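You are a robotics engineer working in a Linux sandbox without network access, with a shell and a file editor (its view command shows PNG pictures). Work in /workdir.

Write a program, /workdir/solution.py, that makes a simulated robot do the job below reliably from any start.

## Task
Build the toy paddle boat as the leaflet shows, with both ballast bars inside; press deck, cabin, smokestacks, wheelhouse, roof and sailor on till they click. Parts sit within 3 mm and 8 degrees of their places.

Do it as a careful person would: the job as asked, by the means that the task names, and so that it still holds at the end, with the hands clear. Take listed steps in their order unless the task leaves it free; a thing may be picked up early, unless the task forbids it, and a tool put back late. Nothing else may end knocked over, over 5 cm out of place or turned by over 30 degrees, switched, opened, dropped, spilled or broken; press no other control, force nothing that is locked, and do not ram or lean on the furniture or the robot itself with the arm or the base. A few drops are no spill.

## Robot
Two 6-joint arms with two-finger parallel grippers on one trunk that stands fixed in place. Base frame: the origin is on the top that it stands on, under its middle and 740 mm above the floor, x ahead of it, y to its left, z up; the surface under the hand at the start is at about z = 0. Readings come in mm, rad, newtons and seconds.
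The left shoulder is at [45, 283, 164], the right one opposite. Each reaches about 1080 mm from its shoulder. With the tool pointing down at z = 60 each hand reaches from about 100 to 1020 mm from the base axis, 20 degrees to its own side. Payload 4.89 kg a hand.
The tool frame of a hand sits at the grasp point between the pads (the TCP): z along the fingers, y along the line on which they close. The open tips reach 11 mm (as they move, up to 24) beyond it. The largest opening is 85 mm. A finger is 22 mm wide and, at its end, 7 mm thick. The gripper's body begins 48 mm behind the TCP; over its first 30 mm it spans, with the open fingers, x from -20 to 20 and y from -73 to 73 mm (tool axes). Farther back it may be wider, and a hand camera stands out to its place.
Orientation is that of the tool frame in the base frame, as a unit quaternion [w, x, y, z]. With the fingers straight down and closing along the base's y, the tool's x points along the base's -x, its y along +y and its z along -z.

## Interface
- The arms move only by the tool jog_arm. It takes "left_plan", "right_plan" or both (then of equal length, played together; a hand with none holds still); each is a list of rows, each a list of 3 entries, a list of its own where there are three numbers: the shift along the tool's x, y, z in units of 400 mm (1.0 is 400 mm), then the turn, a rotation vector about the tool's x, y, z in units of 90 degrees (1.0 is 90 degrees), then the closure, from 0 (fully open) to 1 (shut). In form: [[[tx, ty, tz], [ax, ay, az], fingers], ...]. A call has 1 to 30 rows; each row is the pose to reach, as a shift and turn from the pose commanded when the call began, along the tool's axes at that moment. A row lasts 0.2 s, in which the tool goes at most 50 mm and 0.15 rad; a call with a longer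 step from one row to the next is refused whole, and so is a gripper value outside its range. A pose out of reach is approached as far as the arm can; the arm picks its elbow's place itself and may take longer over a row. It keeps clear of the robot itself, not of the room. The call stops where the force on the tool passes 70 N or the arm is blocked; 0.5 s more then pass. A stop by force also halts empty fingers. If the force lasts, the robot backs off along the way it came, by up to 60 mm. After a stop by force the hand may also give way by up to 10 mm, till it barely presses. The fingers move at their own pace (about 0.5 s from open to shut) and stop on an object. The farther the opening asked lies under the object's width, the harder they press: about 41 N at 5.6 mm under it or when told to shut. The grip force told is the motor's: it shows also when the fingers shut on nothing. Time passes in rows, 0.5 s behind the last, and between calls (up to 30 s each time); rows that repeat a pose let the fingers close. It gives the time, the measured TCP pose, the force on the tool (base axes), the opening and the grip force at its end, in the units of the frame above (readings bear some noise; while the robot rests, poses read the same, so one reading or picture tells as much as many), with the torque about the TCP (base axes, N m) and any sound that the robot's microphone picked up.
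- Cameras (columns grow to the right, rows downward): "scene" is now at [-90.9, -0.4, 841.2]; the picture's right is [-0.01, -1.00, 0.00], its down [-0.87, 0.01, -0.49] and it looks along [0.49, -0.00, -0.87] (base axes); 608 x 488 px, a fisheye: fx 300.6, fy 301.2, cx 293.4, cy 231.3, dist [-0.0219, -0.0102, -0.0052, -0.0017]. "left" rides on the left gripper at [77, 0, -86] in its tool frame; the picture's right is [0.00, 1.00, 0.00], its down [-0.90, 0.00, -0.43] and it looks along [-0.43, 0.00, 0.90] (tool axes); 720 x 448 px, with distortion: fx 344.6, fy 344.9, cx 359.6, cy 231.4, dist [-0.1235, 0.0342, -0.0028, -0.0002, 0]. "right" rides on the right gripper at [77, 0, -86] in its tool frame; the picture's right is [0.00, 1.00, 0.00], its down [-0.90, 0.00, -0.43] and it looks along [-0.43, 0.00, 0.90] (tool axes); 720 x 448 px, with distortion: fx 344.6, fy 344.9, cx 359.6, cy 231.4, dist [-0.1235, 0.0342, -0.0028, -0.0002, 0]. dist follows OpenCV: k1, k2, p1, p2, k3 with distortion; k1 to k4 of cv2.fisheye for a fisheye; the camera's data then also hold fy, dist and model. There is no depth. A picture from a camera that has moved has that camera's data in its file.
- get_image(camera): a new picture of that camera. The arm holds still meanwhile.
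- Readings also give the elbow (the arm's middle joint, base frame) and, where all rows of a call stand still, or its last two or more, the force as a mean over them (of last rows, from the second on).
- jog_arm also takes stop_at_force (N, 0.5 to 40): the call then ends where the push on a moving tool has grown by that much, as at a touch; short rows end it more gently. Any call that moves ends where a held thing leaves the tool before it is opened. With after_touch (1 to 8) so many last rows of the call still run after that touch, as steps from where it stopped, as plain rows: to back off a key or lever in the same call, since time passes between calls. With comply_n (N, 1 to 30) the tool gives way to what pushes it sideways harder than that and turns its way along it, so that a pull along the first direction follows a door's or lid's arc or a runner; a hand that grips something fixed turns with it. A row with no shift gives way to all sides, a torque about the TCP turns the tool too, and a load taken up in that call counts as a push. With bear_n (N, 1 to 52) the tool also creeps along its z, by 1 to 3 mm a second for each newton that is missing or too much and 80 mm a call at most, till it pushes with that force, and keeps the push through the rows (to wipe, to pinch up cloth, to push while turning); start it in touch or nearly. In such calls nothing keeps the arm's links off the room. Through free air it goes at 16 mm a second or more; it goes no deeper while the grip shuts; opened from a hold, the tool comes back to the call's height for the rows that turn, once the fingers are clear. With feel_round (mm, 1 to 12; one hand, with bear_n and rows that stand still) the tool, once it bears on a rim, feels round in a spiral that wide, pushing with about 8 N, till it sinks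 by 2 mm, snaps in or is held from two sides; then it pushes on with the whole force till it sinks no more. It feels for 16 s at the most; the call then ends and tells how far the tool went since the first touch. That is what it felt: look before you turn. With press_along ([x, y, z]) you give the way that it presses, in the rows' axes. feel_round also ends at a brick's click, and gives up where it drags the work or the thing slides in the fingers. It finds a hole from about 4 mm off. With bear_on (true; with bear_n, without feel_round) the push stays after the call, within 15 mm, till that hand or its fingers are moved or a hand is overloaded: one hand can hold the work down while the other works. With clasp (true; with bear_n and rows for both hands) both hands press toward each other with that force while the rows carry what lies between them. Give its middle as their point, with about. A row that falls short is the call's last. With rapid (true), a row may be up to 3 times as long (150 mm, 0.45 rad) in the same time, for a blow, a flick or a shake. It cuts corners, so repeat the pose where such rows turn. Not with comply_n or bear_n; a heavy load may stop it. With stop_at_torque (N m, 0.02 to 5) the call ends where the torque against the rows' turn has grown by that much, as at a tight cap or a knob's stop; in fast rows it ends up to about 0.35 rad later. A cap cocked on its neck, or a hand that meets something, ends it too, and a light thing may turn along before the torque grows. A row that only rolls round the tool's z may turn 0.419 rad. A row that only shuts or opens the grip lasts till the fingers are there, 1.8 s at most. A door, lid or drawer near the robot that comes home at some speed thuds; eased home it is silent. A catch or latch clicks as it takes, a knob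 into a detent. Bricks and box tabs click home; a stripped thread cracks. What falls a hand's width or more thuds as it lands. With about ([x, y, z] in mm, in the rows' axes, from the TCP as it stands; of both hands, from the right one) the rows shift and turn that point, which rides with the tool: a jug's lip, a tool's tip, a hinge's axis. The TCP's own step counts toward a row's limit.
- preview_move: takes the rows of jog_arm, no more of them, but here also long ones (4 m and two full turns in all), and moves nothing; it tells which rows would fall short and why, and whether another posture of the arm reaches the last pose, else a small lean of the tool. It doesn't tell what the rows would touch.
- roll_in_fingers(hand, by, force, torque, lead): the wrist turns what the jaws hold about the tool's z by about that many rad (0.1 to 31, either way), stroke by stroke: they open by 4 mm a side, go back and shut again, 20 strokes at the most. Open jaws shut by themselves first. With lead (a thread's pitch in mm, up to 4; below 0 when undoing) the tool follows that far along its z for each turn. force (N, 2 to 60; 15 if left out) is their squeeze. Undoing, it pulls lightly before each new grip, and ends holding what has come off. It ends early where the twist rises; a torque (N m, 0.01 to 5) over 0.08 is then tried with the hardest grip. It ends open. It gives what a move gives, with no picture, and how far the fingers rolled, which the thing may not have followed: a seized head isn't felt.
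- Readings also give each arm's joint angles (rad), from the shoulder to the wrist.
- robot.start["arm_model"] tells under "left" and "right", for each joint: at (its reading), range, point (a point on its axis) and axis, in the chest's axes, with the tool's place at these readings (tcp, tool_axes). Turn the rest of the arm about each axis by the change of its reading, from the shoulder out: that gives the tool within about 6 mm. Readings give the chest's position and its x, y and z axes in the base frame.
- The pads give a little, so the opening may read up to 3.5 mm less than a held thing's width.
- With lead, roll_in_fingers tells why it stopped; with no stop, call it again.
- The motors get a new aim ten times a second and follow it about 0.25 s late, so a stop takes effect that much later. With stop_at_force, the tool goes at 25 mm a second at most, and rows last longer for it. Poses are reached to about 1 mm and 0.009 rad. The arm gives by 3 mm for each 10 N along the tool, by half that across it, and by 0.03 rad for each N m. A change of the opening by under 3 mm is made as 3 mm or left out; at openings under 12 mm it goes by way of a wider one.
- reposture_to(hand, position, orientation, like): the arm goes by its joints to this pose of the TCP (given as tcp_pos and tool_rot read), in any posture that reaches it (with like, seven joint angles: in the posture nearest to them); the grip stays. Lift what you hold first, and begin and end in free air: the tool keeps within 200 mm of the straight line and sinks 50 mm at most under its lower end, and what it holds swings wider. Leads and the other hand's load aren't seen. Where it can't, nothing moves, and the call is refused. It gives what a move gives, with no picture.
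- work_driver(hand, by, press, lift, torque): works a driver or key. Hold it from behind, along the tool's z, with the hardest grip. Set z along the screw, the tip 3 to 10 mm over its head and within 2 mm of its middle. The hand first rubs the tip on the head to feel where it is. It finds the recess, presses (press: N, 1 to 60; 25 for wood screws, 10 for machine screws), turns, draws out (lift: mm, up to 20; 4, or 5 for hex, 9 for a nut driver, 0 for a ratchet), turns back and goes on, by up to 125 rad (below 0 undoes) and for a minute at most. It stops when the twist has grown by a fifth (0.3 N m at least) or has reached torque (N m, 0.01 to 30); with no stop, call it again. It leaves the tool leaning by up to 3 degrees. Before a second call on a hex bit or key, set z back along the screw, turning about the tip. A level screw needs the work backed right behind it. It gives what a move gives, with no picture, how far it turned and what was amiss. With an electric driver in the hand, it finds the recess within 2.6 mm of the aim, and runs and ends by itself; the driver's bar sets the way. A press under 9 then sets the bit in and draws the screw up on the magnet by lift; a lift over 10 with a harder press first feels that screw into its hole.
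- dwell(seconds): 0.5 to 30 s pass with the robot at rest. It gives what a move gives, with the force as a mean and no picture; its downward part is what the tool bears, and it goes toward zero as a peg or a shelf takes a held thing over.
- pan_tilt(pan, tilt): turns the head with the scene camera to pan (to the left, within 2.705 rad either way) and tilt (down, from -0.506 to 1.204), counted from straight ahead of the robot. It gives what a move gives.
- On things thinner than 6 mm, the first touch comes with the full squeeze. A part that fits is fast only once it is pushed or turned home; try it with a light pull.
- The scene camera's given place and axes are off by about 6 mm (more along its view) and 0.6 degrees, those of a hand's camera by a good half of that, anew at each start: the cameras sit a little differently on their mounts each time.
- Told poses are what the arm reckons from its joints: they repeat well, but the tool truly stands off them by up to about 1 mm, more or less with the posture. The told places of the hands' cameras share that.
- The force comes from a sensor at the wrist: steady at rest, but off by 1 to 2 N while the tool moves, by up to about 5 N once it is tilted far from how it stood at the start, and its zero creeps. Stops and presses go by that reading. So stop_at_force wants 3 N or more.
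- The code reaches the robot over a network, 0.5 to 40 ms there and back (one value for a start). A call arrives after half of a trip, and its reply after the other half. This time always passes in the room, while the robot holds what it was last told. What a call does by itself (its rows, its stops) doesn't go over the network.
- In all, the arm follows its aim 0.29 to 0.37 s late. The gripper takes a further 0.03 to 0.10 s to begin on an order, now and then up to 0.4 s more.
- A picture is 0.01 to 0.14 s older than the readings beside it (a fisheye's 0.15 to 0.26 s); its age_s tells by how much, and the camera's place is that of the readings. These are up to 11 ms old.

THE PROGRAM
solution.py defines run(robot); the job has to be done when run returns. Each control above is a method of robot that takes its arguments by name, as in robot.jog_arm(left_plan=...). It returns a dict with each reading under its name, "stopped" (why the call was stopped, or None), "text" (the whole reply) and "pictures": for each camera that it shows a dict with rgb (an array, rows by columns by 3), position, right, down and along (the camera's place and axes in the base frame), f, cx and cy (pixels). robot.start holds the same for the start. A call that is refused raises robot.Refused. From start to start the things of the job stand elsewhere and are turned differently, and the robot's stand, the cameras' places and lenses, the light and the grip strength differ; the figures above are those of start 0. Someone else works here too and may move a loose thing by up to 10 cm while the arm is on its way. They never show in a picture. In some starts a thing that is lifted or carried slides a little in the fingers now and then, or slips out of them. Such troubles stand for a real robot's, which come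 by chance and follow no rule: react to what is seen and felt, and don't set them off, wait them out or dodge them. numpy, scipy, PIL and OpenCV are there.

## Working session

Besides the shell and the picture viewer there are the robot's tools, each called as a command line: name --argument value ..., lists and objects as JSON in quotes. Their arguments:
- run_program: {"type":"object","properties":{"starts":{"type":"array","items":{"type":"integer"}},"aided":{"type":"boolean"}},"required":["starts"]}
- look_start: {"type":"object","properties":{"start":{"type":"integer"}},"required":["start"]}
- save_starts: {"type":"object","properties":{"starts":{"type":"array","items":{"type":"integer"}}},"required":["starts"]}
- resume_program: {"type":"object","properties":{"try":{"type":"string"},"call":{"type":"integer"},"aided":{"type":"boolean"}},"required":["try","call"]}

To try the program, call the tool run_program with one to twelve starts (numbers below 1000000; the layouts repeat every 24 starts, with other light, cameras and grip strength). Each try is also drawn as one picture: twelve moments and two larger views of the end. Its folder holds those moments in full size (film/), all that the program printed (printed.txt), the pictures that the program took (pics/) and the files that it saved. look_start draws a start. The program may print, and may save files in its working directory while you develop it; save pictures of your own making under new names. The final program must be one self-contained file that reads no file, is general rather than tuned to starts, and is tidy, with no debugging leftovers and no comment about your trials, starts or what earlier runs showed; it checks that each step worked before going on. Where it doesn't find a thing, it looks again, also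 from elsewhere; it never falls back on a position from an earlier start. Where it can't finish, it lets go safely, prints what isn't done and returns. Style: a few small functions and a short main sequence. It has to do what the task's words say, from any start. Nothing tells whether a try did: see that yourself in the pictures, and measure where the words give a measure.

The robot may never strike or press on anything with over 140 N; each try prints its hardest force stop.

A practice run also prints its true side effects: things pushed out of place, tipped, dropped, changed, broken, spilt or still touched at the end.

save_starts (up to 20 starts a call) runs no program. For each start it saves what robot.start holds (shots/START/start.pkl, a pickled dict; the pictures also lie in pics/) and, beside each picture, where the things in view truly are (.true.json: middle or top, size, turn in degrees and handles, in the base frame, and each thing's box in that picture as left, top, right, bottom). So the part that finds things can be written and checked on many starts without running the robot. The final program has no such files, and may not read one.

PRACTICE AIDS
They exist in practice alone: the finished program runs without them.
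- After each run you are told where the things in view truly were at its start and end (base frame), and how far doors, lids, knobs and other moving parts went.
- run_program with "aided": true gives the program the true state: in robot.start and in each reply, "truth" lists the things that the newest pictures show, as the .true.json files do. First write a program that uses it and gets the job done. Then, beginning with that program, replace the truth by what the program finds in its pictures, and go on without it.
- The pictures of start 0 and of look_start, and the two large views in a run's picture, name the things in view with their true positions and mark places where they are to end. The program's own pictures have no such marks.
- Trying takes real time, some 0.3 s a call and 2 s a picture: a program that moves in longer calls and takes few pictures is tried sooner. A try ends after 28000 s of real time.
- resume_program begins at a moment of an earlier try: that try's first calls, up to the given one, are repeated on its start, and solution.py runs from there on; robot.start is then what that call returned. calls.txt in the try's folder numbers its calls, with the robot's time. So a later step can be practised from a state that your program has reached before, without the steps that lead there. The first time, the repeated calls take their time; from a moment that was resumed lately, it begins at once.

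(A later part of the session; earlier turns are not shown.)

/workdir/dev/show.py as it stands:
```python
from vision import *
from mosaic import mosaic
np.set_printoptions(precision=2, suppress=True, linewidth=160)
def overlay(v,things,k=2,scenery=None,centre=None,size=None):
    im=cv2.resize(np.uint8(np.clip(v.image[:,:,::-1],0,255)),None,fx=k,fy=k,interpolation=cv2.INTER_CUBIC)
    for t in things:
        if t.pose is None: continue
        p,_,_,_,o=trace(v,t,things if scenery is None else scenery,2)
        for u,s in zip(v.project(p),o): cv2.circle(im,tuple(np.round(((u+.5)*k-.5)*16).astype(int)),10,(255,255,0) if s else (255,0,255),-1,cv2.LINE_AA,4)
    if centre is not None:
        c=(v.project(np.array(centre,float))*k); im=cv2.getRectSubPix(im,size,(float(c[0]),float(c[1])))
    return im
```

run_program --starts '[97,98,101,103,106,108,110,112,114,116,117,118]' --aided false

```text
start 97: the program ran to its end; ended at 2532 s after 914 calls; force stops 0; side effects: none; picture: runs/033_start97/film.png
truly, at the start (base frame, mm): steel ballast bar middle [657.0, -278.0, 16.0], turned 17.0 degrees; steel ballast bar middle [644.0, -234.0, 16.0], turned 26.0 degrees; paddle wheel middle [660.0, -380.0, 28.0], turned 90.0 degrees; toy life ring middle [657.0, -151.0, 14.0], turned 104.0 degrees; boat mast middle [685.0, -65.0, 42.0], turned 90.0 degrees; boat deck middle [564.0, -411.0, 22.0], turned -91.0 degrees; boat cabin middle [514.0, 216.0, 27.0], turned -12.0 degrees; boat smokestack middle [745.0, 54.0, 15.0], turned 5.0 degrees; boat smokestack middle [579.0, 192.0, 17.0], turned -123.0 degrees; boat wheelhouse middle [643.0, 93.0, 25.0], turned 69.0 degrees; wheelhouse roof middle [724.0, 203.0, 14.0], turned -7.0 degrees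; toy sailor middle [729.0, 90.0, 18.0], turned -163.0 degrees; paddle boat work board middle [600.0, -110.0, 13.0], turned 90.0 degrees; paddle boat hull middle [560.0, -89.0, 25.0], turned 90.0 degrees; paddle boat leaflet middle [293.0, -22.0, 133.0], turned 81.0 degrees
truly, at the end (base frame, mm): paddle wheel middle [561.0, -189.0, 33.0], turned 90.0 degrees; toy life ring middle [561.0, -37.0, 50.0], turned 87.0 degrees; boat deck middle [561.0, -66.0, 49.0], turned 90.0 degrees; boat cabin middle [561.0, -93.0, 63.0], turned 90.0 degrees; boat smokestack middle [572.0, -115.0, 93.0], turned -51.0 degrees; boat smokestack middle [549.0, -115.0, 93.0], turned -108.0 degrees; boat wheelhouse middle [561.0, -74.0, 89.0], turned 0.0 degrees; wheelhouse roof middle [561.0, -74.0, 103.0], turned 0.0 degrees; toy sailor middle [561.0, -144.0, 64.0], turned -83.0 degrees
Setback: the life ring is not to be found.
Setback: the life ring is not to be found.
Setback: the life ring is not to be found.
Setback: the life ring is not to be found.
Setback: the life ring is not to be found.
Setback: the life ring is not to be found.
Setback: the life ring is not to be found.
Setback: the life ring is not to be found.
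Setback: the life ring is not to be found.
Setback: the life ring is not to be found.
Setback: the life ring is not to be found.
Setback: the life ring is not to be found.
Setback: the life ring is not to be found.
Setback: the life ring is not to be found.
Setback: the life ring is not to be found.
Setback: the life ring is not to be found.
Setback: the life ring is not to be found.
Setback: the life ring is not to be found.
Setback: the life ring is not to be found.
Setback: the life ring is not to be found.
Not done: the life ring is not in its place.

start 98: the program ran to its end; ended at 1132 s after 520 calls; force stops 0; side effects: none; picture: runs/033_start98/film.png
truly, at the start (base frame, mm): steel ballast bar middle [235.0, -88.0, 16.0], turned 23.0 degrees; steel ballast bar middle [281.0, -121.0, 16.0], turned -27.0 degrees; paddle wheel middle [198.0, -170.0, 28.0], turned 45.0 degrees; toy life ring middle [378.0, -30.0, 14.0], turned -74.0 degrees; boat mast middle [438.0, 35.0, 42.0], turned 45.0 degrees; boat deck middle [132.0, -31.0, 22.0], turned 45.0 degrees; boat cabin middle [595.0, 339.0, 23.0], turned -16.0 degrees; boat smokestack middle [479.0, 211.0, 17.0], turned 113.0 degrees; boat smokestack middle [532.0, 273.0, 17.0], turned -2.0 degrees; boat wheelhouse middle [512.0, 175.0, 25.0], turned -154.0 degrees; wheelhouse roof middle [465.0, 354.0, 14.0], turned -134.0 degrees; toy sailor middle [519.0, 56.0, 17.0], turned 150.0 degrees; paddle boat leaflet middle [154.0, 242.0, 133.0], turned 48.0 degrees; paddle boat hull middle [333.0, 107.0, 25.0], turned 45.0 degrees; paddle boat work board middle [346.0, 64.0, 13.0], turned 45.0 degrees
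truly, at the end (base frame, mm): steel ballast bar middle [357.0, 131.0, 20.0], turned 45.0 degrees; paddle wheel middle [263.0, 38.0, 33.0], turned 44.0 degrees; toy life ring middle [371.0, 144.0, 50.0], turned -43.0 degrees; boat mast middle [393.0, 165.0, 78.0], turned 65.0 degrees; boat deck middle [351.0, 124.0, 49.0], turned 44.0 degrees; boat cabin middle [332.0, 105.0, 63.0], turned 44.0 degrees; boat smokestack middle [324.0, 81.0, 93.0], turned -81.0 degrees; boat smokestack middle [308.0, 98.0, 93.0], turned -139.0 degrees; boat wheelhouse middle [345.0, 118.0, 89.0], turned 134.0 degrees; wheelhouse roof middle [345.0, 118.0, 103.0], turned -46.0 degrees; toy sailor middle [295.0, 69.0, 64.0], turned -146.0 degrees
Setback: the deck has been moved.
Setback: the smokestack slipped out of the fingers.

start 101: the program ran to its end; ended at 1117 s after 504 calls; force stops 0; side effects: none; picture: runs/033_start101/film.png
truly, at the start (base frame, mm): steel ballast bar middle [260.0, -117.0, 16.0], turned 83.0 degrees; steel ballast bar middle [228.0, -81.0, 16.0], turned 47.0 degrees; paddle wheel middle [198.0, -170.0, 28.0], turned 45.0 degrees; toy life ring middle [324.0, -78.0, 14.0], turned -136.0 degrees; boat mast middle [438.0, 35.0, 42.0], turned 45.0 degrees; boat deck middle [94.0, -79.0, 22.0], turned 55.0 degrees; boat cabin middle [604.0, 262.0, 27.0], turned -109.0 degrees; boat smokestack middle [506.0, 112.0, 17.0], turned -121.0 degrees; boat smokestack middle [523.0, 288.0, 17.0], turned 117.0 degrees; boat wheelhouse middle [575.0, 81.0, 22.0], turned -105.0 degrees; wheelhouse roof middle [579.0, 338.0, 5.0], turned -125.0 degrees; toy sailor middle [456.0, 105.0, 18.0], turned -114.0 degrees; paddle boat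 leaflet middle [168.0, 260.0, 133.0], turned 49.0 degrees; paddle boat hull middle [333.0, 107.0, 25.0], turned 45.0 degrees; paddle boat work board middle [346.0, 64.0, 13.0], turned 45.0 degrees
truly, at the end (base frame, mm): steel ballast bar middle [315.0, 90.0, 20.0], turned 45.0 degrees; steel ballast bar middle [357.0, 132.0, 20.0], turned 45.0 degrees; paddle wheel middle [263.0, 38.0, 33.0], turned 45.0 degrees; toy life ring middle [371.0, 146.0, 50.0], turned -149.0 degrees; boat mast middle [393.0, 166.0, 78.0], turned 60.0 degrees; boat deck middle [351.0, 125.0, 49.0], turned 45.0 degrees; boat cabin middle [332.0, 106.0, 63.0], turned 45.0 degrees; boat smokestack middle [308.0, 98.0, 93.0], turned 101.0 degrees; boat smokestack middle [324.0, 82.0, 93.0], turned -11.0 degrees; boat wheelhouse middle [345.0, 119.0, 89.0], turned -135.0 degrees; wheelhouse roof middle [345.0, 119.0, 103.0], turned -135.0 degrees; toy sailor middle [295.0, 70.0, 64.0], turned -125.0 degrees

start 103: the program ran to its end; ended at 1067 s after 491 calls; force stops 0; side effects: none; picture: runs/033_start103/film.png
truly, at the start (base frame, mm): steel ballast bar middle [339.0, -63.0, 16.0], turned 61.0 degrees; steel ballast bar middle [406.0, -63.0, 16.0], turned -38.0 degrees; paddle wheel middle [198.0, -241.0, 28.0], turned 45.0 degrees; toy life ring middle [283.0, -131.0, 14.0], turned 178.0 degrees; boat mast middle [438.0, -35.0, 42.0], turned 45.0 degrees; boat deck middle [132.0, -102.0, 22.0], turned 45.0 degrees; boat cabin middle [607.0, 80.0, 27.0], turned -21.0 degrees; boat smokestack middle [521.0, 41.0, 17.0], turned 37.0 degrees; boat smokestack middle [577.0, 159.0, 17.0], turned 120.0 degrees; boat wheelhouse middle [564.0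, 0.0, 22.0], turned -74.0 degrees; wheelhouse roof middle [643.0, 278.0, 5.0], turned 58.0 degrees; toy sailor middle [480.0, -52.0, 18.0], turned 91.0 degrees; paddle boat leaflet middle [213.0, 253.0, 133.0], turned 50.0 degrees; paddle boat hull middle [333.0, 37.0, 25.0], turned 45.0 degrees; paddle boat work board middle [346.0, -7.0, 13.0], turned 45.0 degrees
truly, at the end (base frame, mm): steel ballast bar middle [314.0, 17.0, 20.0], turned 45.0 degrees; paddle wheel middle [263.0, -33.0, 33.0], turned 45.0 degrees; boat mast middle [392.0, 95.0, 78.0], turned 52.0 degrees; boat deck middle [350.0, 54.0, 49.0], turned 45.0 degrees; boat cabin middle [331.0, 35.0, 63.0], turned 45.0 degrees; boat smokestack middle [307.0, 27.0, 93.0], turned 102.0 degrees; boat smokestack middle [323.0, 11.0, 93.0], turned -42.0 degrees; boat wheelhouse middle [344.0, 48.0, 89.0], turned 45.0 degrees; wheelhouse roof middle [344.0, 48.0, 103.0], turned 45.0 degrees; toy sailor middle [295.0, -1.0, 64.0], turned -161.0 degrees
Setback: the sailor has been moved.

start 106: the program ran to its end; ended at 1073 s after 491 calls; force stops 0; side effects: none; picture: runs/033_start106/film.png
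truly, at the start (base frame, mm): steel ballast bar middle [641.0, -79.0, 16.0], turned -113.0 degrees; steel ballast bar middle [619.0, -289.0, 16.0], turned 62.0 degrees; paddle wheel middle [660.0, -380.0, 28.0], turned 90.0 degrees; toy life ring middle [649.0, -228.0, 14.0], turned -59.0 degrees; boat mast middle [685.0, -65.0, 42.0], turned 90.0 degrees; boat deck middle [515.0, -329.0, 22.0], turned 90.0 degrees; boat cabin middle [519.0, 192.0, 27.0], turned -118.0 degrees; boat smokestack middle [701.0, -183.0, 17.0], turned -169.0 degrees; boat smokestack middle [738.0, 218.0, 17.0], turned 123.0 degrees; boat wheelhouse middle [699.0, 89.0, 25.0], turned -81.0 degrees; wheelhouse roof middle [737.0, 160.0, 14.0], turned -34.0 degrees; toy sailor middle [751.0, -97.0, 13.0], turned 136.0 degrees; paddle boat work board middle [600.0, -110.0, 13.0], turned 90.0 degrees; paddle boat hull middle [560.0, -89.0, 25.0], turned 90.0 degrees; paddle boat leaflet middle [304.0, -128.0, 133.0], turned 95.0 degrees
truly, at the end (base frame, mm): paddle wheel middle [559.0, -191.0, 33.0], turned 90.0 degrees; toy life ring middle [561.0, -38.0, 50.0], turned -48.0 degrees; boat mast middle [561.0, -8.0, 78.0], turned 99.0 degrees; boat deck middle [561.0, -67.0, 49.0], turned 90.0 degrees; boat cabin middle [561.0, -94.0, 63.0], turned 90.0 degrees; boat smokestack middle [549.0, -116.0, 93.0], turned 146.0 degrees; boat smokestack middle [572.0, -116.0, 93.0], turned 70.0 degrees; boat wheelhouse middle [561.0, -75.0, 89.0], turned -180.0 degrees; wheelhouse roof middle [561.0, -75.0, 103.0], turned 0.0 degrees; toy sailor middle [561.0, -145.0, 64.0], turned 67.0 degrees

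start 108: the program ran to its end; ended at 1434 s after 662 calls; force stops 0; side effects: none; picture: runs/033_start108/film.png
truly, at the start (base frame, mm): steel ballast bar middle [223.0, -175.0, 16.0], turned -173.0 degrees; steel ballast bar middle [163.0, -120.0, 16.0], turned 93.0 degrees; paddle wheel middle [127.0, -241.0, 28.0], turned 45.0 degrees; toy life ring middle [324.0, -61.0, 14.0], turned 63.0 degrees; boat mast middle [368.0, -35.0, 42.0], turned 45.0 degrees; boat deck middle [61.0, -102.0, 22.0], turned 45.0 degrees; boat cabin middle [500.0, 161.0, 27.0], turned -90.0 degrees; boat smokestack middle [337.0, 24.0, 17.0], turned 129.0 degrees; boat smokestack middle [333.0, 288.0, 8.0], turned 11.0 degrees; boat wheelhouse middle [444.0, 113.0, 25.0], turned 138.0 degrees; wheelhouse roof middle [584.0, 234.0, 5.0], turned 118.0 degrees; toy sailor middle [462.0, -41.0, 8.0], turned -61.0 degrees; paddle boat hull middle [263.0, 36.0, 25.0], turned 45.0 degrees; paddle boat leaflet middle [151.0, 244.0, 133.0], turned 52.0 degrees; paddle boat work board middle [276.0, -7.0, 13.0], turned 45.0 degrees
truly, at the end (base frame, mm): steel ballast bar middle [241.0, 16.0, 20.0], turned -136.0 degrees; steel ballast bar middle [285.0, 58.0, 20.0], turned 45.0 degrees; paddle wheel middle [190.0, -35.0, 33.0], turned 45.0 degrees; toy life ring middle [299.0, 72.0, 50.0], turned 65.0 degrees; boat mast middle [320.0, 93.0, 78.0], turned 72.0 degrees; boat deck middle [278.0, 52.0, 49.0], turned 45.0 degrees; boat cabin middle [258.0, 33.0, 63.0], turned 45.0 degrees; boat smokestack middle [251.0, 9.0, 93.0], turned -72.0 degrees; boat smokestack middle [235.0, 25.0, 93.0], turned 61.0 degrees; boat wheelhouse middle [272.0,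 46.0, 89.0], turned 45.0 degrees; wheelhouse roof middle [272.0, 46.0, 103.0], turned -136.0 degrees; toy sailor middle [222.0, -3.0, 64.0], turned 178.0 degrees
Setback: the ballast bar slipped out of the fingers.
Setback: the ballast bar has been moved.
Setback: the ballast bar slipped out of the fingers.
Setback: the roof slipped out of the fingers.

start 110: the program ran to its end; ended at 1145 s after 536 calls; force stops 0; side effects: none; picture: runs/033_start110/film.png
truly, at the start (base frame, mm): steel ballast bar middle [683.0, -269.0, 16.0], turned -17.0 degrees; steel ballast bar middle [591.0, -245.0, 16.0], turned -148.0 degrees; paddle wheel middle [660.0, -380.0, 28.0], turned 90.0 degrees; toy life ring middle [658.0, -155.0, 14.0], turned 137.0 degrees; boat mast middle [685.0, -65.0, 42.0], turned 90.0 degrees; boat deck middle [515.0, -329.0, 22.0], turned 90.0 degrees; boat cabin middle [550.0, 258.0, 23.0], turned -48.0 degrees; boat smokestack middle [748.0, -104.0, 15.0], turned 59.0 degrees; boat smokestack middle [725.0, 104.0, 17.0], turned 120.0 degrees; boat wheelhouse middle [710.0, -208.0, 25.0], turned -77.0 degrees; wheelhouse roof middle [696.0, 278.0, 5.0], turned -76.0 degrees; toy sailor middle [629.0, 18.0, 18.0], turned 123.0 degrees; paddle boat hull middle [560.0, -89.0, 25.0], turned 90.0 degrees; paddle boat work board middle [600.0, -110.0, 13.0], turned 90.0 degrees
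truly, at the end (base frame, mm): paddle wheel middle [560.0, -190.0, 33.0], turned 90.0 degrees; toy life ring middle [561.0, -39.0, 50.0], turned 159.0 degrees; boat mast middle [561.0, -9.0, 78.0], turned 75.0 degrees; boat deck middle [561.0, -68.0, 49.0], turned 90.0 degrees; boat cabin middle [561.0, -95.0, 63.0], turned 90.0 degrees; boat smokestack middle [572.0, -117.0, 93.0], turned 21.0 degrees; boat smokestack middle [549.0, -117.0, 93.0], turned -146.0 degrees; boat wheelhouse middle [561.0, -76.0, 89.0], turned -89.0 degrees; wheelhouse roof middle [561.0, -76.0, 103.0], turned -90.0 degrees; toy sailor middle [561.0, -146.0, 64.0], turned 99.0 degrees

start 112: the program ran to its end; ended at 1064 s after 496 calls; force stops 0; side effects: none; picture: runs/033_start112/film.png
truly, at the start (base frame, mm): steel ballast bar middle [235.0, -118.0, 16.0], turned -50.0 degrees; steel ballast bar middle [272.0, -156.0, 16.0], turned -176.0 degrees; paddle wheel middle [198.0, -241.0, 28.0], turned 45.0 degrees; toy life ring middle [364.0, -117.0, 14.0], turned -35.0 degrees; boat mast middle [438.0, -35.0, 42.0], turned 45.0 degrees; boat deck middle [132.0, -102.0, 22.0], turned 45.0 degrees; boat cabin middle [576.0, 180.0, 27.0], turned 63.0 degrees; boat smokestack middle [462.0, -8.0, 17.0], turned -121.0 degrees; boat smokestack middle [659.0, 116.0, 17.0], turned -173.0 degrees; boat wheelhouse middle [518.0, 95.0, 25.0], turned 75.0 degrees; wheelhouse roof middle [597.0, 54.0, 14.0], turned 19.0 degrees; paddle boat leaflet middle [228.0, 249.0, 133.0], turned 45.0 degrees
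truly, at the end (base frame, mm): steel ballast bar middle [358.0, 60.0, 20.0], turned 45.0 degrees; paddle wheel middle [265.0, -33.0, 33.0], turned 45.0 degrees; boat mast middle [394.0, 96.0, 78.0], turned 48.0 degrees; boat deck middle [352.0, 54.0, 49.0], turned 45.0 degrees; boat cabin middle [333.0, 35.0, 63.0], turned 45.0 degrees; boat smokestack middle [309.0, 28.0, 93.0], turned 94.0 degrees; boat smokestack middle [325.0, 12.0, 93.0], turned -56.0 degrees; boat wheelhouse middle [346.0, 49.0, 89.0], turned -45.0 degrees; wheelhouse roof middle [346.0, 49.0, 103.0], turned 45.0 degrees; toy sailor middle [297.0, -1.0, 64.0], turned -139.0 degrees

start 114: the program ran to its end; ended at 1107 s after 515 calls; force stops 0; side effects: none; picture: runs/033_start114/film.png
truly, at the start (base frame, mm): steel ballast bar middle [645.0, -257.0, 16.0], turned 104.0 degrees; steel ballast bar middle [660.0, -145.0, 16.0], turned -20.0 degrees; paddle wheel middle [660.0, -380.0, 28.0], turned 90.0 degrees; toy life ring middle [598.0, -246.0, 14.0], turned 53.0 degrees; boat mast middle [685.0, -65.0, 42.0], turned 90.0 degrees; boat deck middle [515.0, -329.0, 22.0], turned 90.0 degrees; boat cabin middle [736.0, 228.0, 25.0], turned -178.0 degrees; boat smokestack middle [630.0, 37.0, 17.0], turned -9.0 degrees; boat smokestack middle [536.0, 185.0, 17.0], turned -109.0 degrees; boat wheelhouse middle [752.0, 17.0, 21.0], turned -116.0 degrees; wheelhouse roof middle [686.0, 101.0, 14.0], turned 103.0 degrees; toy sailor middle [785.0, -166.0, 9.0], turned 179.0 degrees; paddle boat leaflet middle [304.0, -124.0, 133.0], turned 94.0 degrees; paddle boat hull middle [560.0, -89.0, 25.0], turned 90.0 degrees; paddle boat work board middle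 [600.0, -110.0, 13.0], turned 90.0 degrees
truly, at the end (base frame, mm): paddle wheel middle [561.0, -187.0, 33.0], turned 90.0 degrees; toy life ring middle [560.0, -35.0, 50.0], turned 72.0 degrees; boat mast middle [559.0, -5.0, 78.0], turned 95.0 degrees; boat deck middle [560.0, -64.0, 49.0], turned 91.0 degrees; boat cabin middle [560.0, -91.0, 63.0], turned 91.0 degrees; boat smokestack middle [572.0, -113.0, 93.0], turned 3.0 degrees; boat smokestack middle [549.0, -113.0, 93.0], turned 95.0 degrees; boat wheelhouse middle [560.0, -72.0, 89.0], turned -91.0 degrees; wheelhouse roof middle [560.0, -72.0, 103.0], turned 91.0 degrees; toy sailor middle [561.0, -142.0, 64.0], turned -33.0 degrees

start 116: the program ran to its end; ended at 1198 s after 552 calls; force stops 0; side effects: none; picture: runs/033_start116/film.png
truly, at the start (base frame, mm): steel ballast bar middle [249.0, -102.0, 16.0], turned 24.0 degrees; steel ballast bar middle [382.0, -10.0, 16.0], turned 56.0 degrees; paddle wheel middle [198.0, -241.0, 28.0], turned 45.0 degrees; toy life ring middle [373.0, -100.0, 14.0], turned 111.0 degrees; boat mast middle [438.0, -35.0, 42.0], turned 45.0 degrees; boat deck middle [99.0, -156.0, 22.0], turned 45.0 degrees; boat cabin middle [459.0, 262.0, 27.0], turned 24.0 degrees; boat smokestack middle [508.0, 54.0, 17.0], turned -11.0 degrees; boat smokestack middle [644.0, 70.0, 13.0], turned -39.0 degrees; boat wheelhouse middle [488.0, -94.0, 20.0], turned -38.0 degrees; wheelhouse roof middle [629.0, 198.0, 12.0], turned 157.0 degrees; toy sailor middle [446.0, 17.0, 18.0], turned -4.0 degrees; paddle boat hull middle [333.0, 36.0, 25.0], turned 45.0 degrees; paddle boat work board middle [346.0, -7.0, 13.0], turned 45.0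 degrees; paddle boat leaflet middle [192.0, 244.0, 133.0], turned 44.0 degrees
truly, at the end (base frame, mm): steel ballast bar middle [315.0, 18.0, 20.0], turned 44.0 degrees; steel ballast bar middle [358.0, 60.0, 20.0], turned 45.0 degrees; paddle wheel middle [263.0, -33.0, 33.0], turned 45.0 degrees; toy life ring middle [371.0, 75.0, 50.0], turned 132.0 degrees; boat mast middle [392.0, 95.0, 78.0], turned 50.0 degrees; boat deck middle [351.0, 54.0, 49.0], turned 45.0 degrees; boat cabin middle [332.0, 35.0, 63.0], turned 45.0 degrees; boat smokestack middle [324.0, 11.0, 93.0], turned 138.0 degrees; boat smokestack middle [308.0, 27.0, 93.0], turned 64.0 degrees; boat wheelhouse middle [345.0, 48.0, 89.0], turned -135.0 degrees; wheelhouse roof middle [345.0, 48.0, 103.0], turned 135.0 degrees; toy sailor middle [296.0, -1.0, 64.0], turned -162.0 degrees
Setback: the right arm fell short: out of reach.
Setback: the right arm has no clear way.
Setback: the right arm has no clear way.
Setback: the right arm has no clear way.
Setback: no hand can get at the ballast bar.
Setback: the right arm has no clear way.

start 117: the program ran to its end; ended at 1428 s after 653 calls; force stops 0; side effects: none; picture: runs/033_start117/film.png
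truly, at the start (base frame, mm): steel ballast bar middle [246.0, -116.0, 16.0], turned -85.0 degrees; steel ballast bar middle [325.0, -102.0, 16.0], turned 28.0 degrees; paddle wheel middle [198.0, -241.0, 28.0], turned 45.0 degrees; toy life ring middle [272.0, -167.0, 14.0], turned -175.0 degrees; boat mast middle [438.0, -35.0, 42.0], turned 45.0 degrees; boat deck middle [132.0, -102.0, 22.0], turned 45.0 degrees; boat cabin middle [445.0, 251.0, 27.0], turned 118.0 degrees; boat smokestack middle [402.0, -96.0, 17.0], turned 15.0 degrees; boat smokestack middle [615.0, 140.0, 17.0], turned -166.0 degrees; boat wheelhouse middle [436.0, 33.0, 25.0], turned -27.0 degrees; wheelhouse roof middle [586.0, 226.0, 14.0], turned 61.0 degrees; toy sailor middle [559.0, 35.0, 18.0], turned 92.0 degrees; paddle boat hull middle [333.0, 36.0, 25.0], turned 45.0 degrees; paddle boat leaflet middle [178.0, 236.0, 133.0], turned 39.0 degrees; paddle boat work board middle [346.0, -7.0, 13.0], turned 45.0 degrees
truly, at the end (base frame, mm): steel ballast bar middle [332.0, 50.0, 24.0], turned 55.0 degrees; steel ballast bar middle [298.0, 1.0, 23.0], turned 55.0 degrees; paddle wheel middle [259.0, -59.0, 35.0], turned 52.0 degrees; toy life ring middle [345.0, 66.0, 54.0], turned -49.0 degrees; boat mast middle [365.0, 88.0, 83.0], turned 77.0 degrees; boat deck middle [328.0, 42.0, 52.0], turned 55.0 degrees; boat cabin middle [313.0, 19.0, 67.0], turned 55.0 degrees; boat smokestack middle [312.0, -7.0, 96.0], turned -38.0 degrees; boat smokestack middle [293.0, 6.0, 97.0], turned 88.0 degrees; boat wheelhouse middle [325.0, 33.0, 92.0], turned -35.0 degrees; wheelhouse roof middle [326.0, 33.0, 107.0], turned 145.0 degrees; toy sailor middle [284.0, -23.0, 66.0],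 turned -151.0 degrees
Setback: the fingers did not get the ballast bar.
Setback: the boat is not to be found.
Setback: the boat is not to be found.
Setback: the boat is not to be found.
Setback: the boat is not to be found.
Setback: the boat is not to be found.
Setback: the boat is not to be found.
Setback: the boat is not to be found.

start 118: the program ran to its end; ended at 1125 s after 505 calls; force stops 0; side effects: none; picture: runs/033_start118/film.png
truly, at the start (base frame, mm): steel ballast bar middle [381.0, -18.0, 16.0], turned 162.0 degrees; steel ballast bar middle [400.0, -78.0, 16.0], turned -151.0 degrees; paddle wheel middle [523.0, -156.0, 28.0], turned 135.0 degrees; toy life ring middle [340.0, 46.0, 14.0], turned 87.0 degrees; boat deck middle [385.0, -222.0, 22.0], turned 135.0 degrees; boat cabin middle [21.0, 158.0, 27.0], turned -34.0 degrees; boat smokestack middle [278.0, 228.0, 12.0], turned 92.0 degrees; boat smokestack middle [85.0, 103.0, 17.0], turned 38.0 degrees; boat wheelhouse middle [358.0, 136.0, 22.0], turned 86.0 degrees; wheelhouse roof middle [139.0, 215.0, 14.0], turned -124.0 degrees; toy sailor middle [264.0, 65.0, 18.0], turned 100.0 degrees; paddle boat work board middle [290.0, -7.0, 13.0], turned 135.0 degrees; paddle boat hull middle [246.0, -20.0, 25.0], turned 135.0 degrees
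truly, at the end (base frame, mm): paddle wheel middle [320.0, -94.0, 33.0], turned 135.0 degrees; toy life ring middle [212.0, 13.0, 50.0], turned -17.0 degrees; boat mast middle [191.0, 34.0, 78.0], turned 106.0 degrees; boat deck middle [232.0, -7.0, 49.0], turned 135.0 degrees; boat cabin middle [251.0, -26.0, 63.0], turned 136.0 degrees; boat smokestack middle [275.0, -33.0, 93.0], turned 70.0 degrees; boat smokestack middle [259.0, -50.0, 93.0], turned -95.0 degrees; boat wheelhouse middle [238.0, -13.0, 89.0], turned 45.0 degrees; wheelhouse roof middle [238.0, -13.0, 103.0], turned -135.0 degrees; toy sailor middle [288.0, -62.0, 64.0], turned -56.0 degrees
```

```bash
cd /workdir; cat > dev/mos.py <<'EOF'
import sys,glob
from PIL import Image,ImageDraw
# mos.py RUN:START first count [cols] [scale]: mosaic of hand pictures
run,s=sys.argv[1].split(':'); fs=sorted(glob.glob(f'/workdir/runs/{int(run):03d}_start{s}/pics/*.png'),key=lambda f:int(f.split('/')[-1].split('_')[0]))
fs=[f for f in fs if 'scene' not in f and '/000_' not in f]
idx=[int(k) for k in sys.argv[2].split(',')] if ',' in sys.argv[2] else list(range(int(sys.argv[2]),int(sys.argv[2])+int(sys.argv[3])))
cols=int(sys.argv[4]) if len(sys.argv)>4 else 3; w=1440//cols; h=w*448//720
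im=Image.new('RGB',(1440,h*((len(idx)+cols-1)//cols)))
for n,k in enumerate(idx):
    if k>=len(fs): continue
    t=Image.open(fs[k]).resize((w,h),Image.LANCZOS); ImageDraw.Draw(t).text((3,3),f'{k} '+fs[k].split('/')[-1],fill=(255,0,255)); im.paste(t,(w*(n%cols),h*(n//cols)))
im.save(sys.argv[5] if len(sys.argv)>5 else '/workdir/v/a.png'); print(len(fs),'pictures')
EOF
python dev/mos.py 33:97 98 12 3 v/a.png; python dev/mos.py 33:117 13 20 4 v/b.png
```

```text
223 pictures
145 pictures
```

View /workdir/v/a.png

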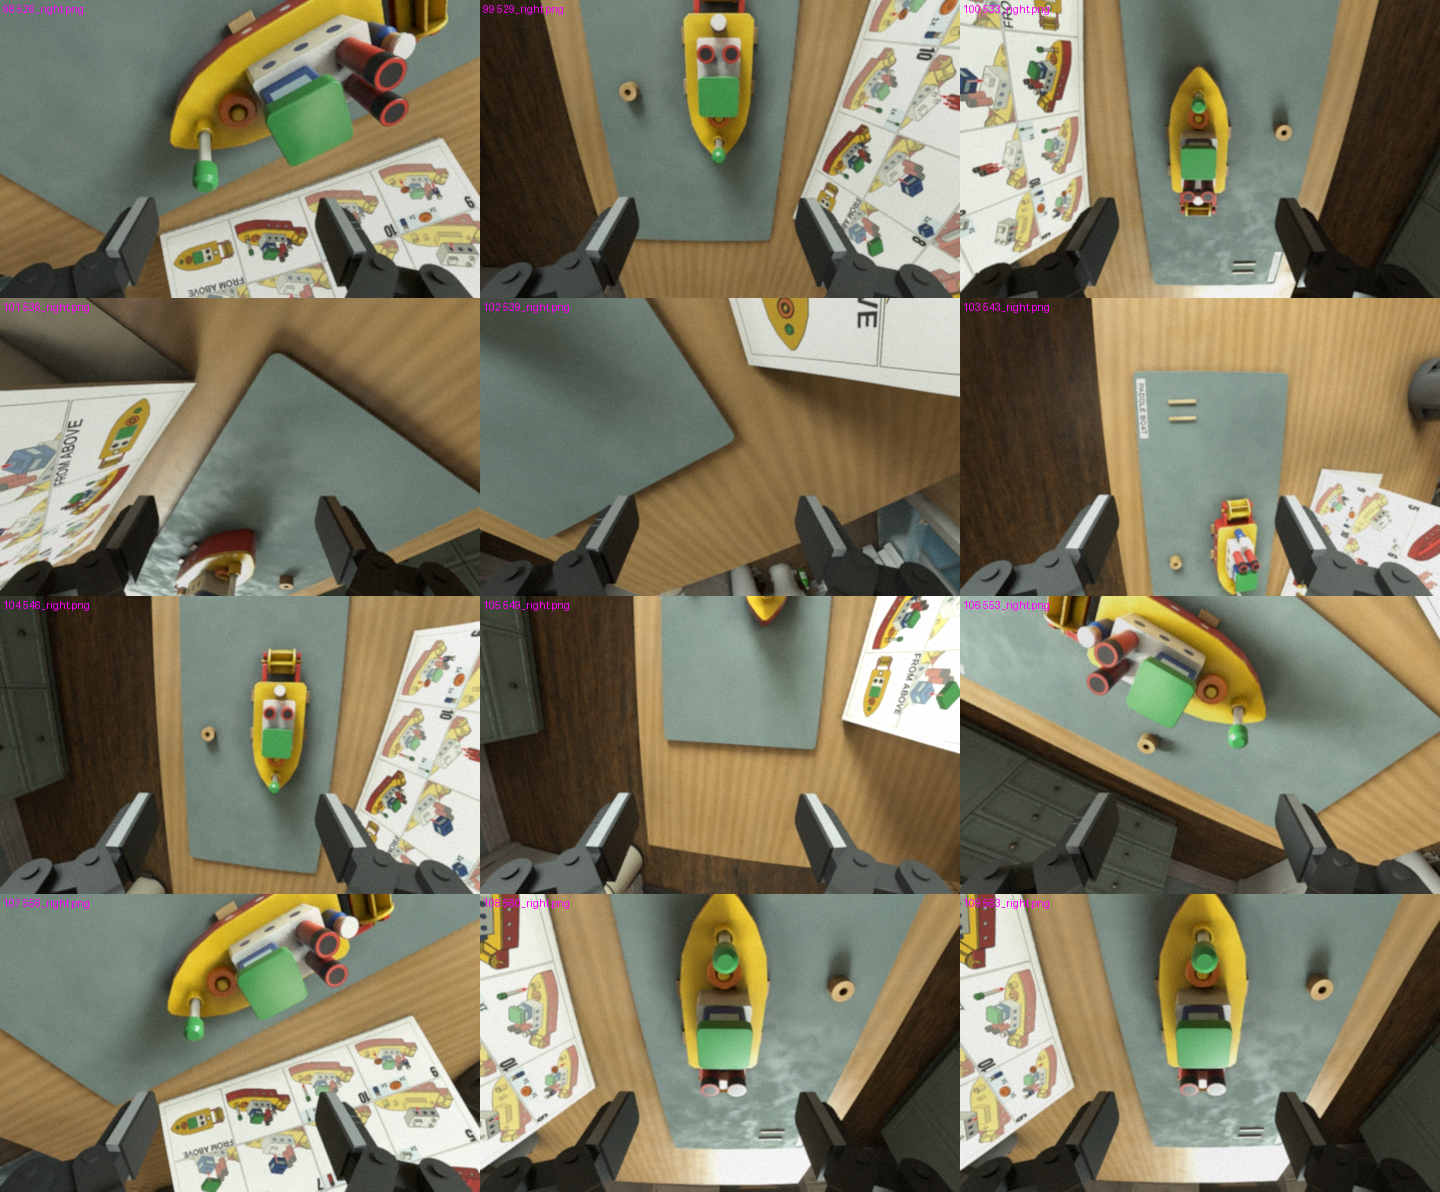

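View /workdir/v/b.png

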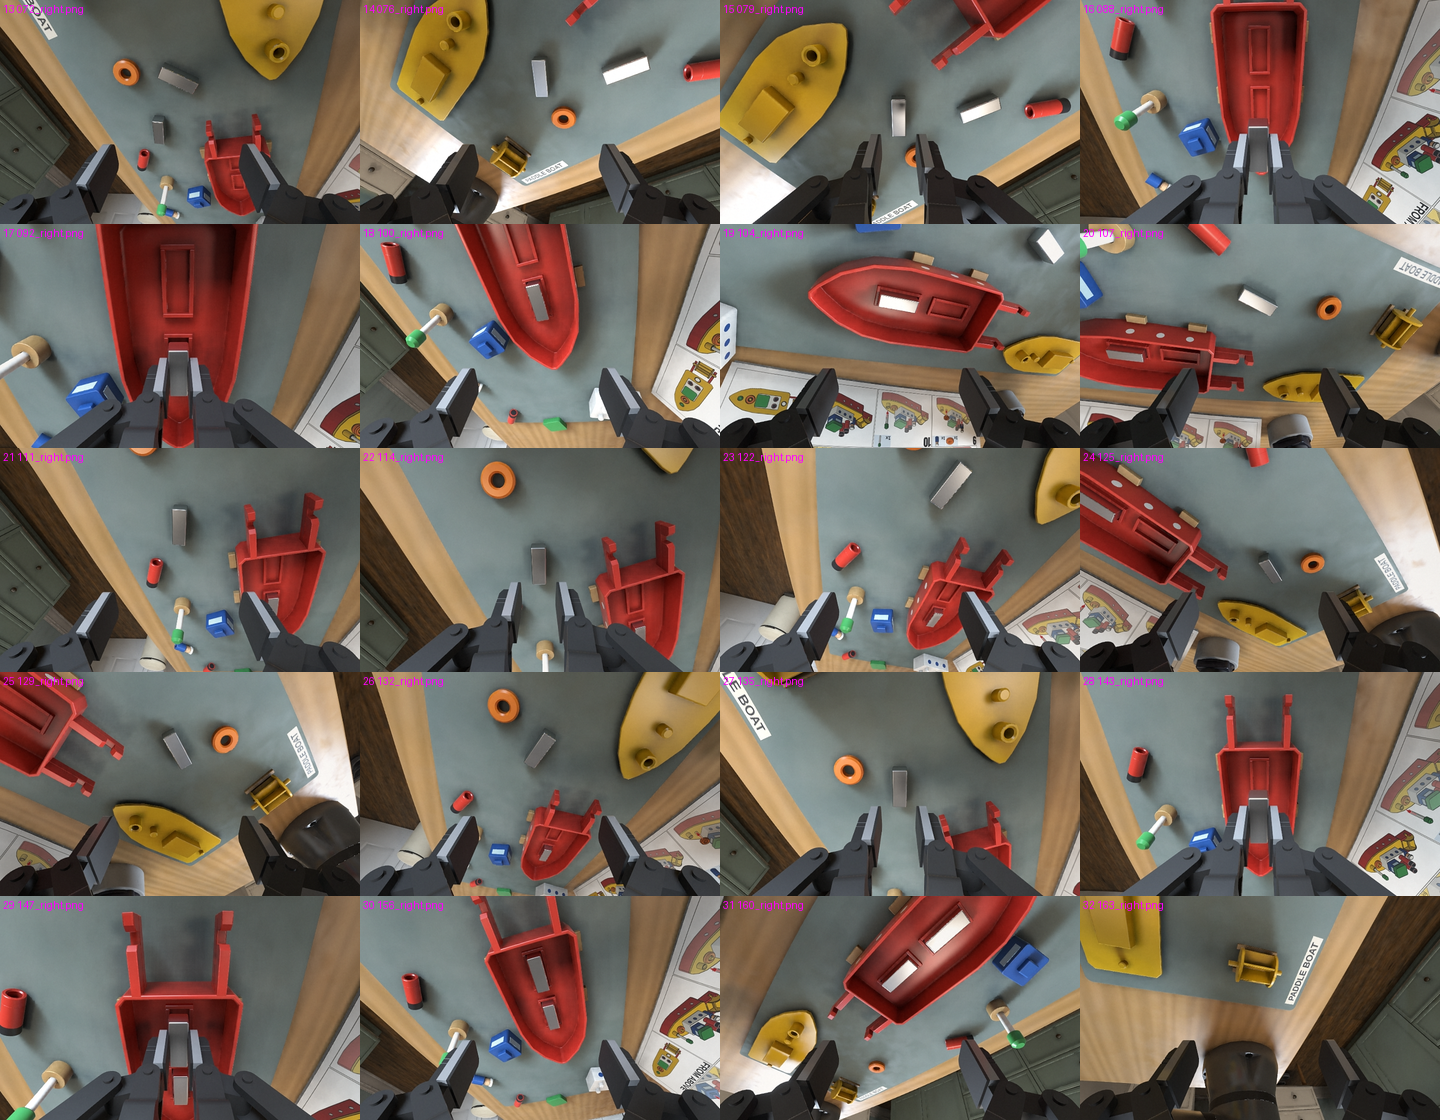

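```bash
cd /workdir && python dev/mos.py 33:117 33 30 5 v/a.png; python dev/mos.py 33:116 10 25 5 v/b.png
```

```text
145 pictures
116 pictures
```

View /workdir/v/a.png

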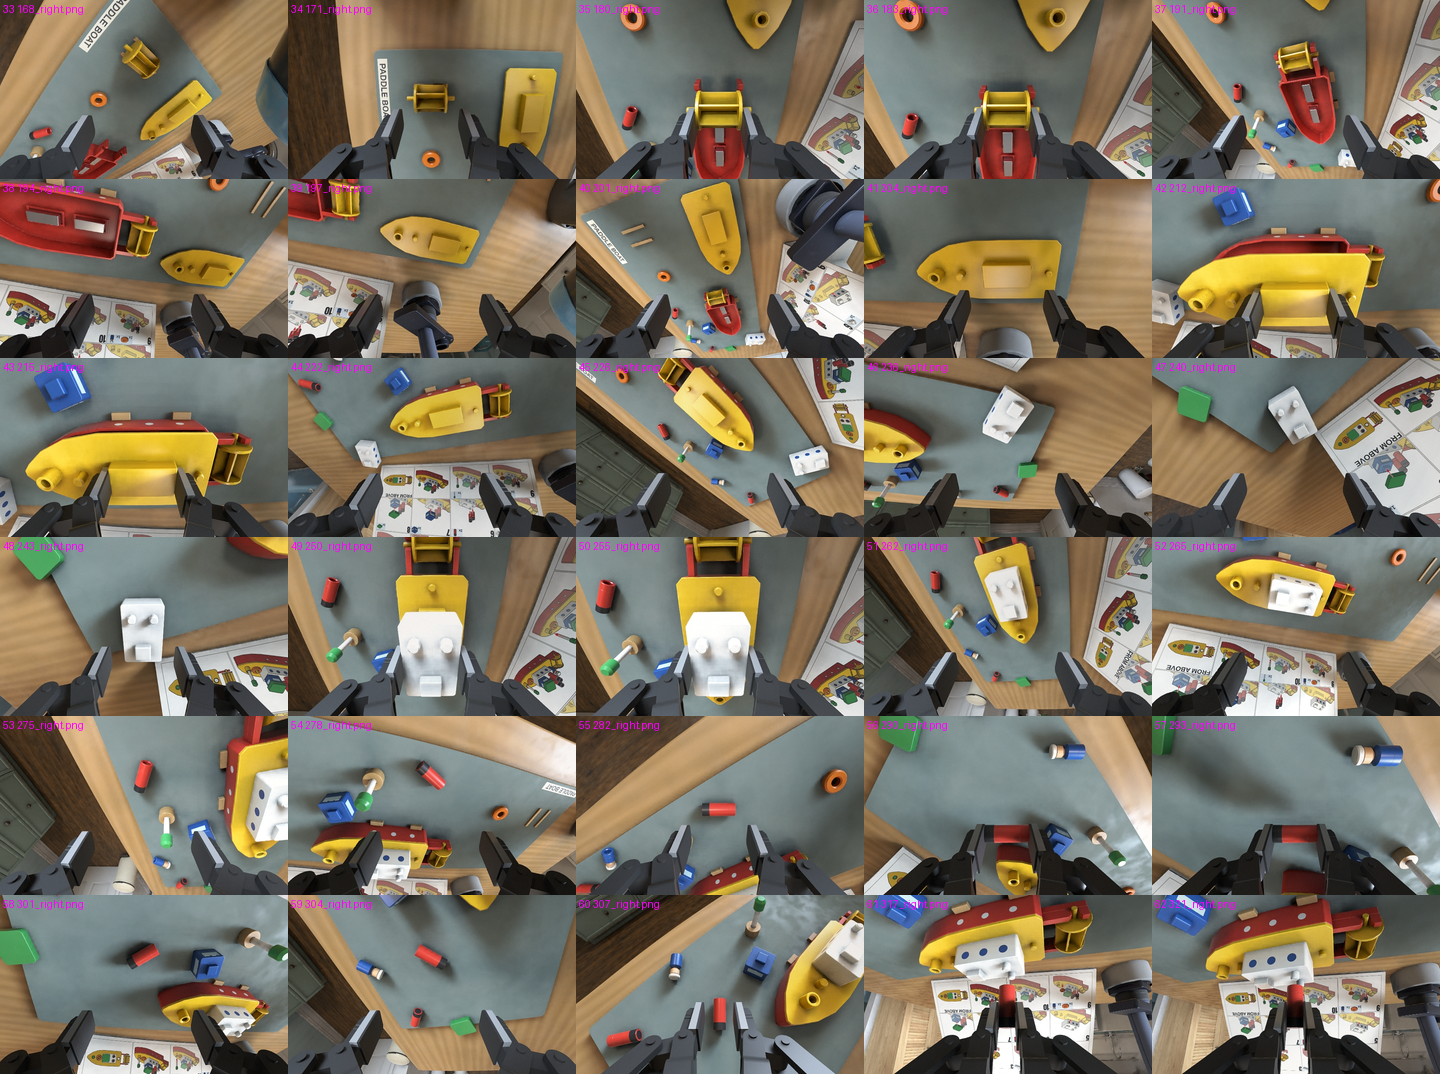

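View /workdir/v/b.png

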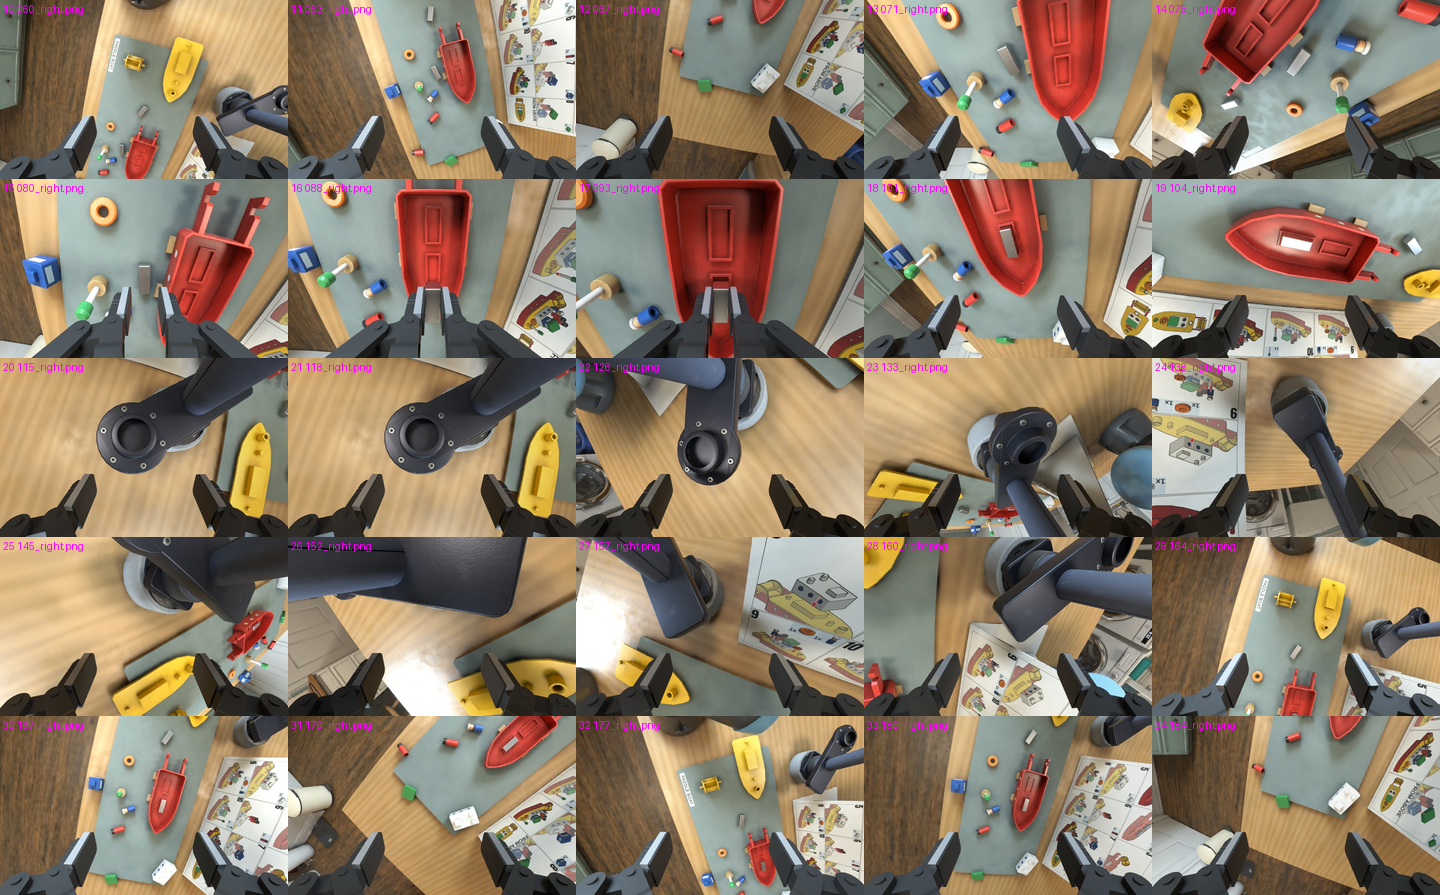

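```bash
cd /workdir && for d in runs/0{21,22,23,24,25,28,32}_start*; do grep -m13 "^survey" $d/log.txt | head -12 | awk -v d=${d#runs/} '{s=$0; gsub(/[][]/," ",s); n=split(s,a," "); e=sqrt(a[n]^2+a[n-1]^2+a[n-2]^2); if ($0 !~ /yaw/ && (e>12 || $0 ~ /nopose/)) print d, $0}'; done; for d in runs/0{21,22,28,32}_start*; do grep -m2 "^survey ballast" $d/log.txt | awk '{printf "%s ", $4}'; done; echo; cat dev/t_survey.py | head -40; python dev/mos.py 33:117 63 36 6 v/a.png
```

```text
021_start29 survey life ring 0.12 ERR [319.5 334.7  -9.5]
021_start32 survey mast 0.81 at [438.2 -35.9  42. ]
021_start46 survey mast 0.64 at [316.7  86.7  42. ]
022_start31 survey mast 0.71 at [440.5 -34.5  42. ]
022_start31 survey sailor 0.91 at [479.9 -53.4  17.2]
023_start22 survey mast 0.59 at [315.7  85.2  42. ]
024_start16 survey mast 0.66 at [438.8 -35.8  42. ]
024_start16 survey sailor 0.77 at [ 473.  -153.     8.1]
025_start7 survey mast 0.81 at [438.4 -35.1  41.9]
025_start7 survey sailor 0.89 at [479.9 -52.1  17.3]
028_start55 survey mast 0.88 at [438.8 -35.   41.9]
028_start55 survey sailor 0.91 at [480.2 -52.4  17.2]
028_start71 survey ballast bar 0.83 ERR [-335.8  379.9   -9. ]
032_start94 survey mast 0.87 at [318.7  85.3  42. ]
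0.86 0.7 0.9 0.72 0.85 0.81 0.86 0.61 0.95 0.91 0.91 0.83 0.98 0.96 1.0 0.99 0.87 0.69 0.79 0.72 0.82 0.78 1.0 0.97 0.85 0.74 0.62 0.58 0.95 0.9 0.97 0.83 0.97 0.92 0.91 0.84 0.95 0.94 0.91 0.7 0.99 0.84 0.88 0.84 0.91 0.8 0.99 0.97 0.99 0.81 0.97 0.94 0.98 0.97 0.95 0.84 
from show import *
from cell import *
import pickle,glob,sys
def loadrun(run):
    st=pickle.load(open(run+'/state.pkl','rb')); board=Thing('board',BOARD,st['board']); out=[]
    for f in sorted(glob.glob(run+'/v_*.pkl'))[1:]:
        p=pickle.load(open(f,'rb')); m=st['cams'][p['cam']]; m=twist(m) if m.shape==(6,) else m
        v=View(p,m); v.balance(board); v.p=p; out.append(v)
    return st,out
if __name__=='__main__':
    ims=[]
    for s in (1,2,22):
        st,vs=loadrun(f'/workdir/runs/012_start{s}')
        ims+=[v.p['rgb'][:,:,::-1] for v in vs[4:7]]
    mosaic(ims,3,'/workdir/v/a.png')
145 pictures
```

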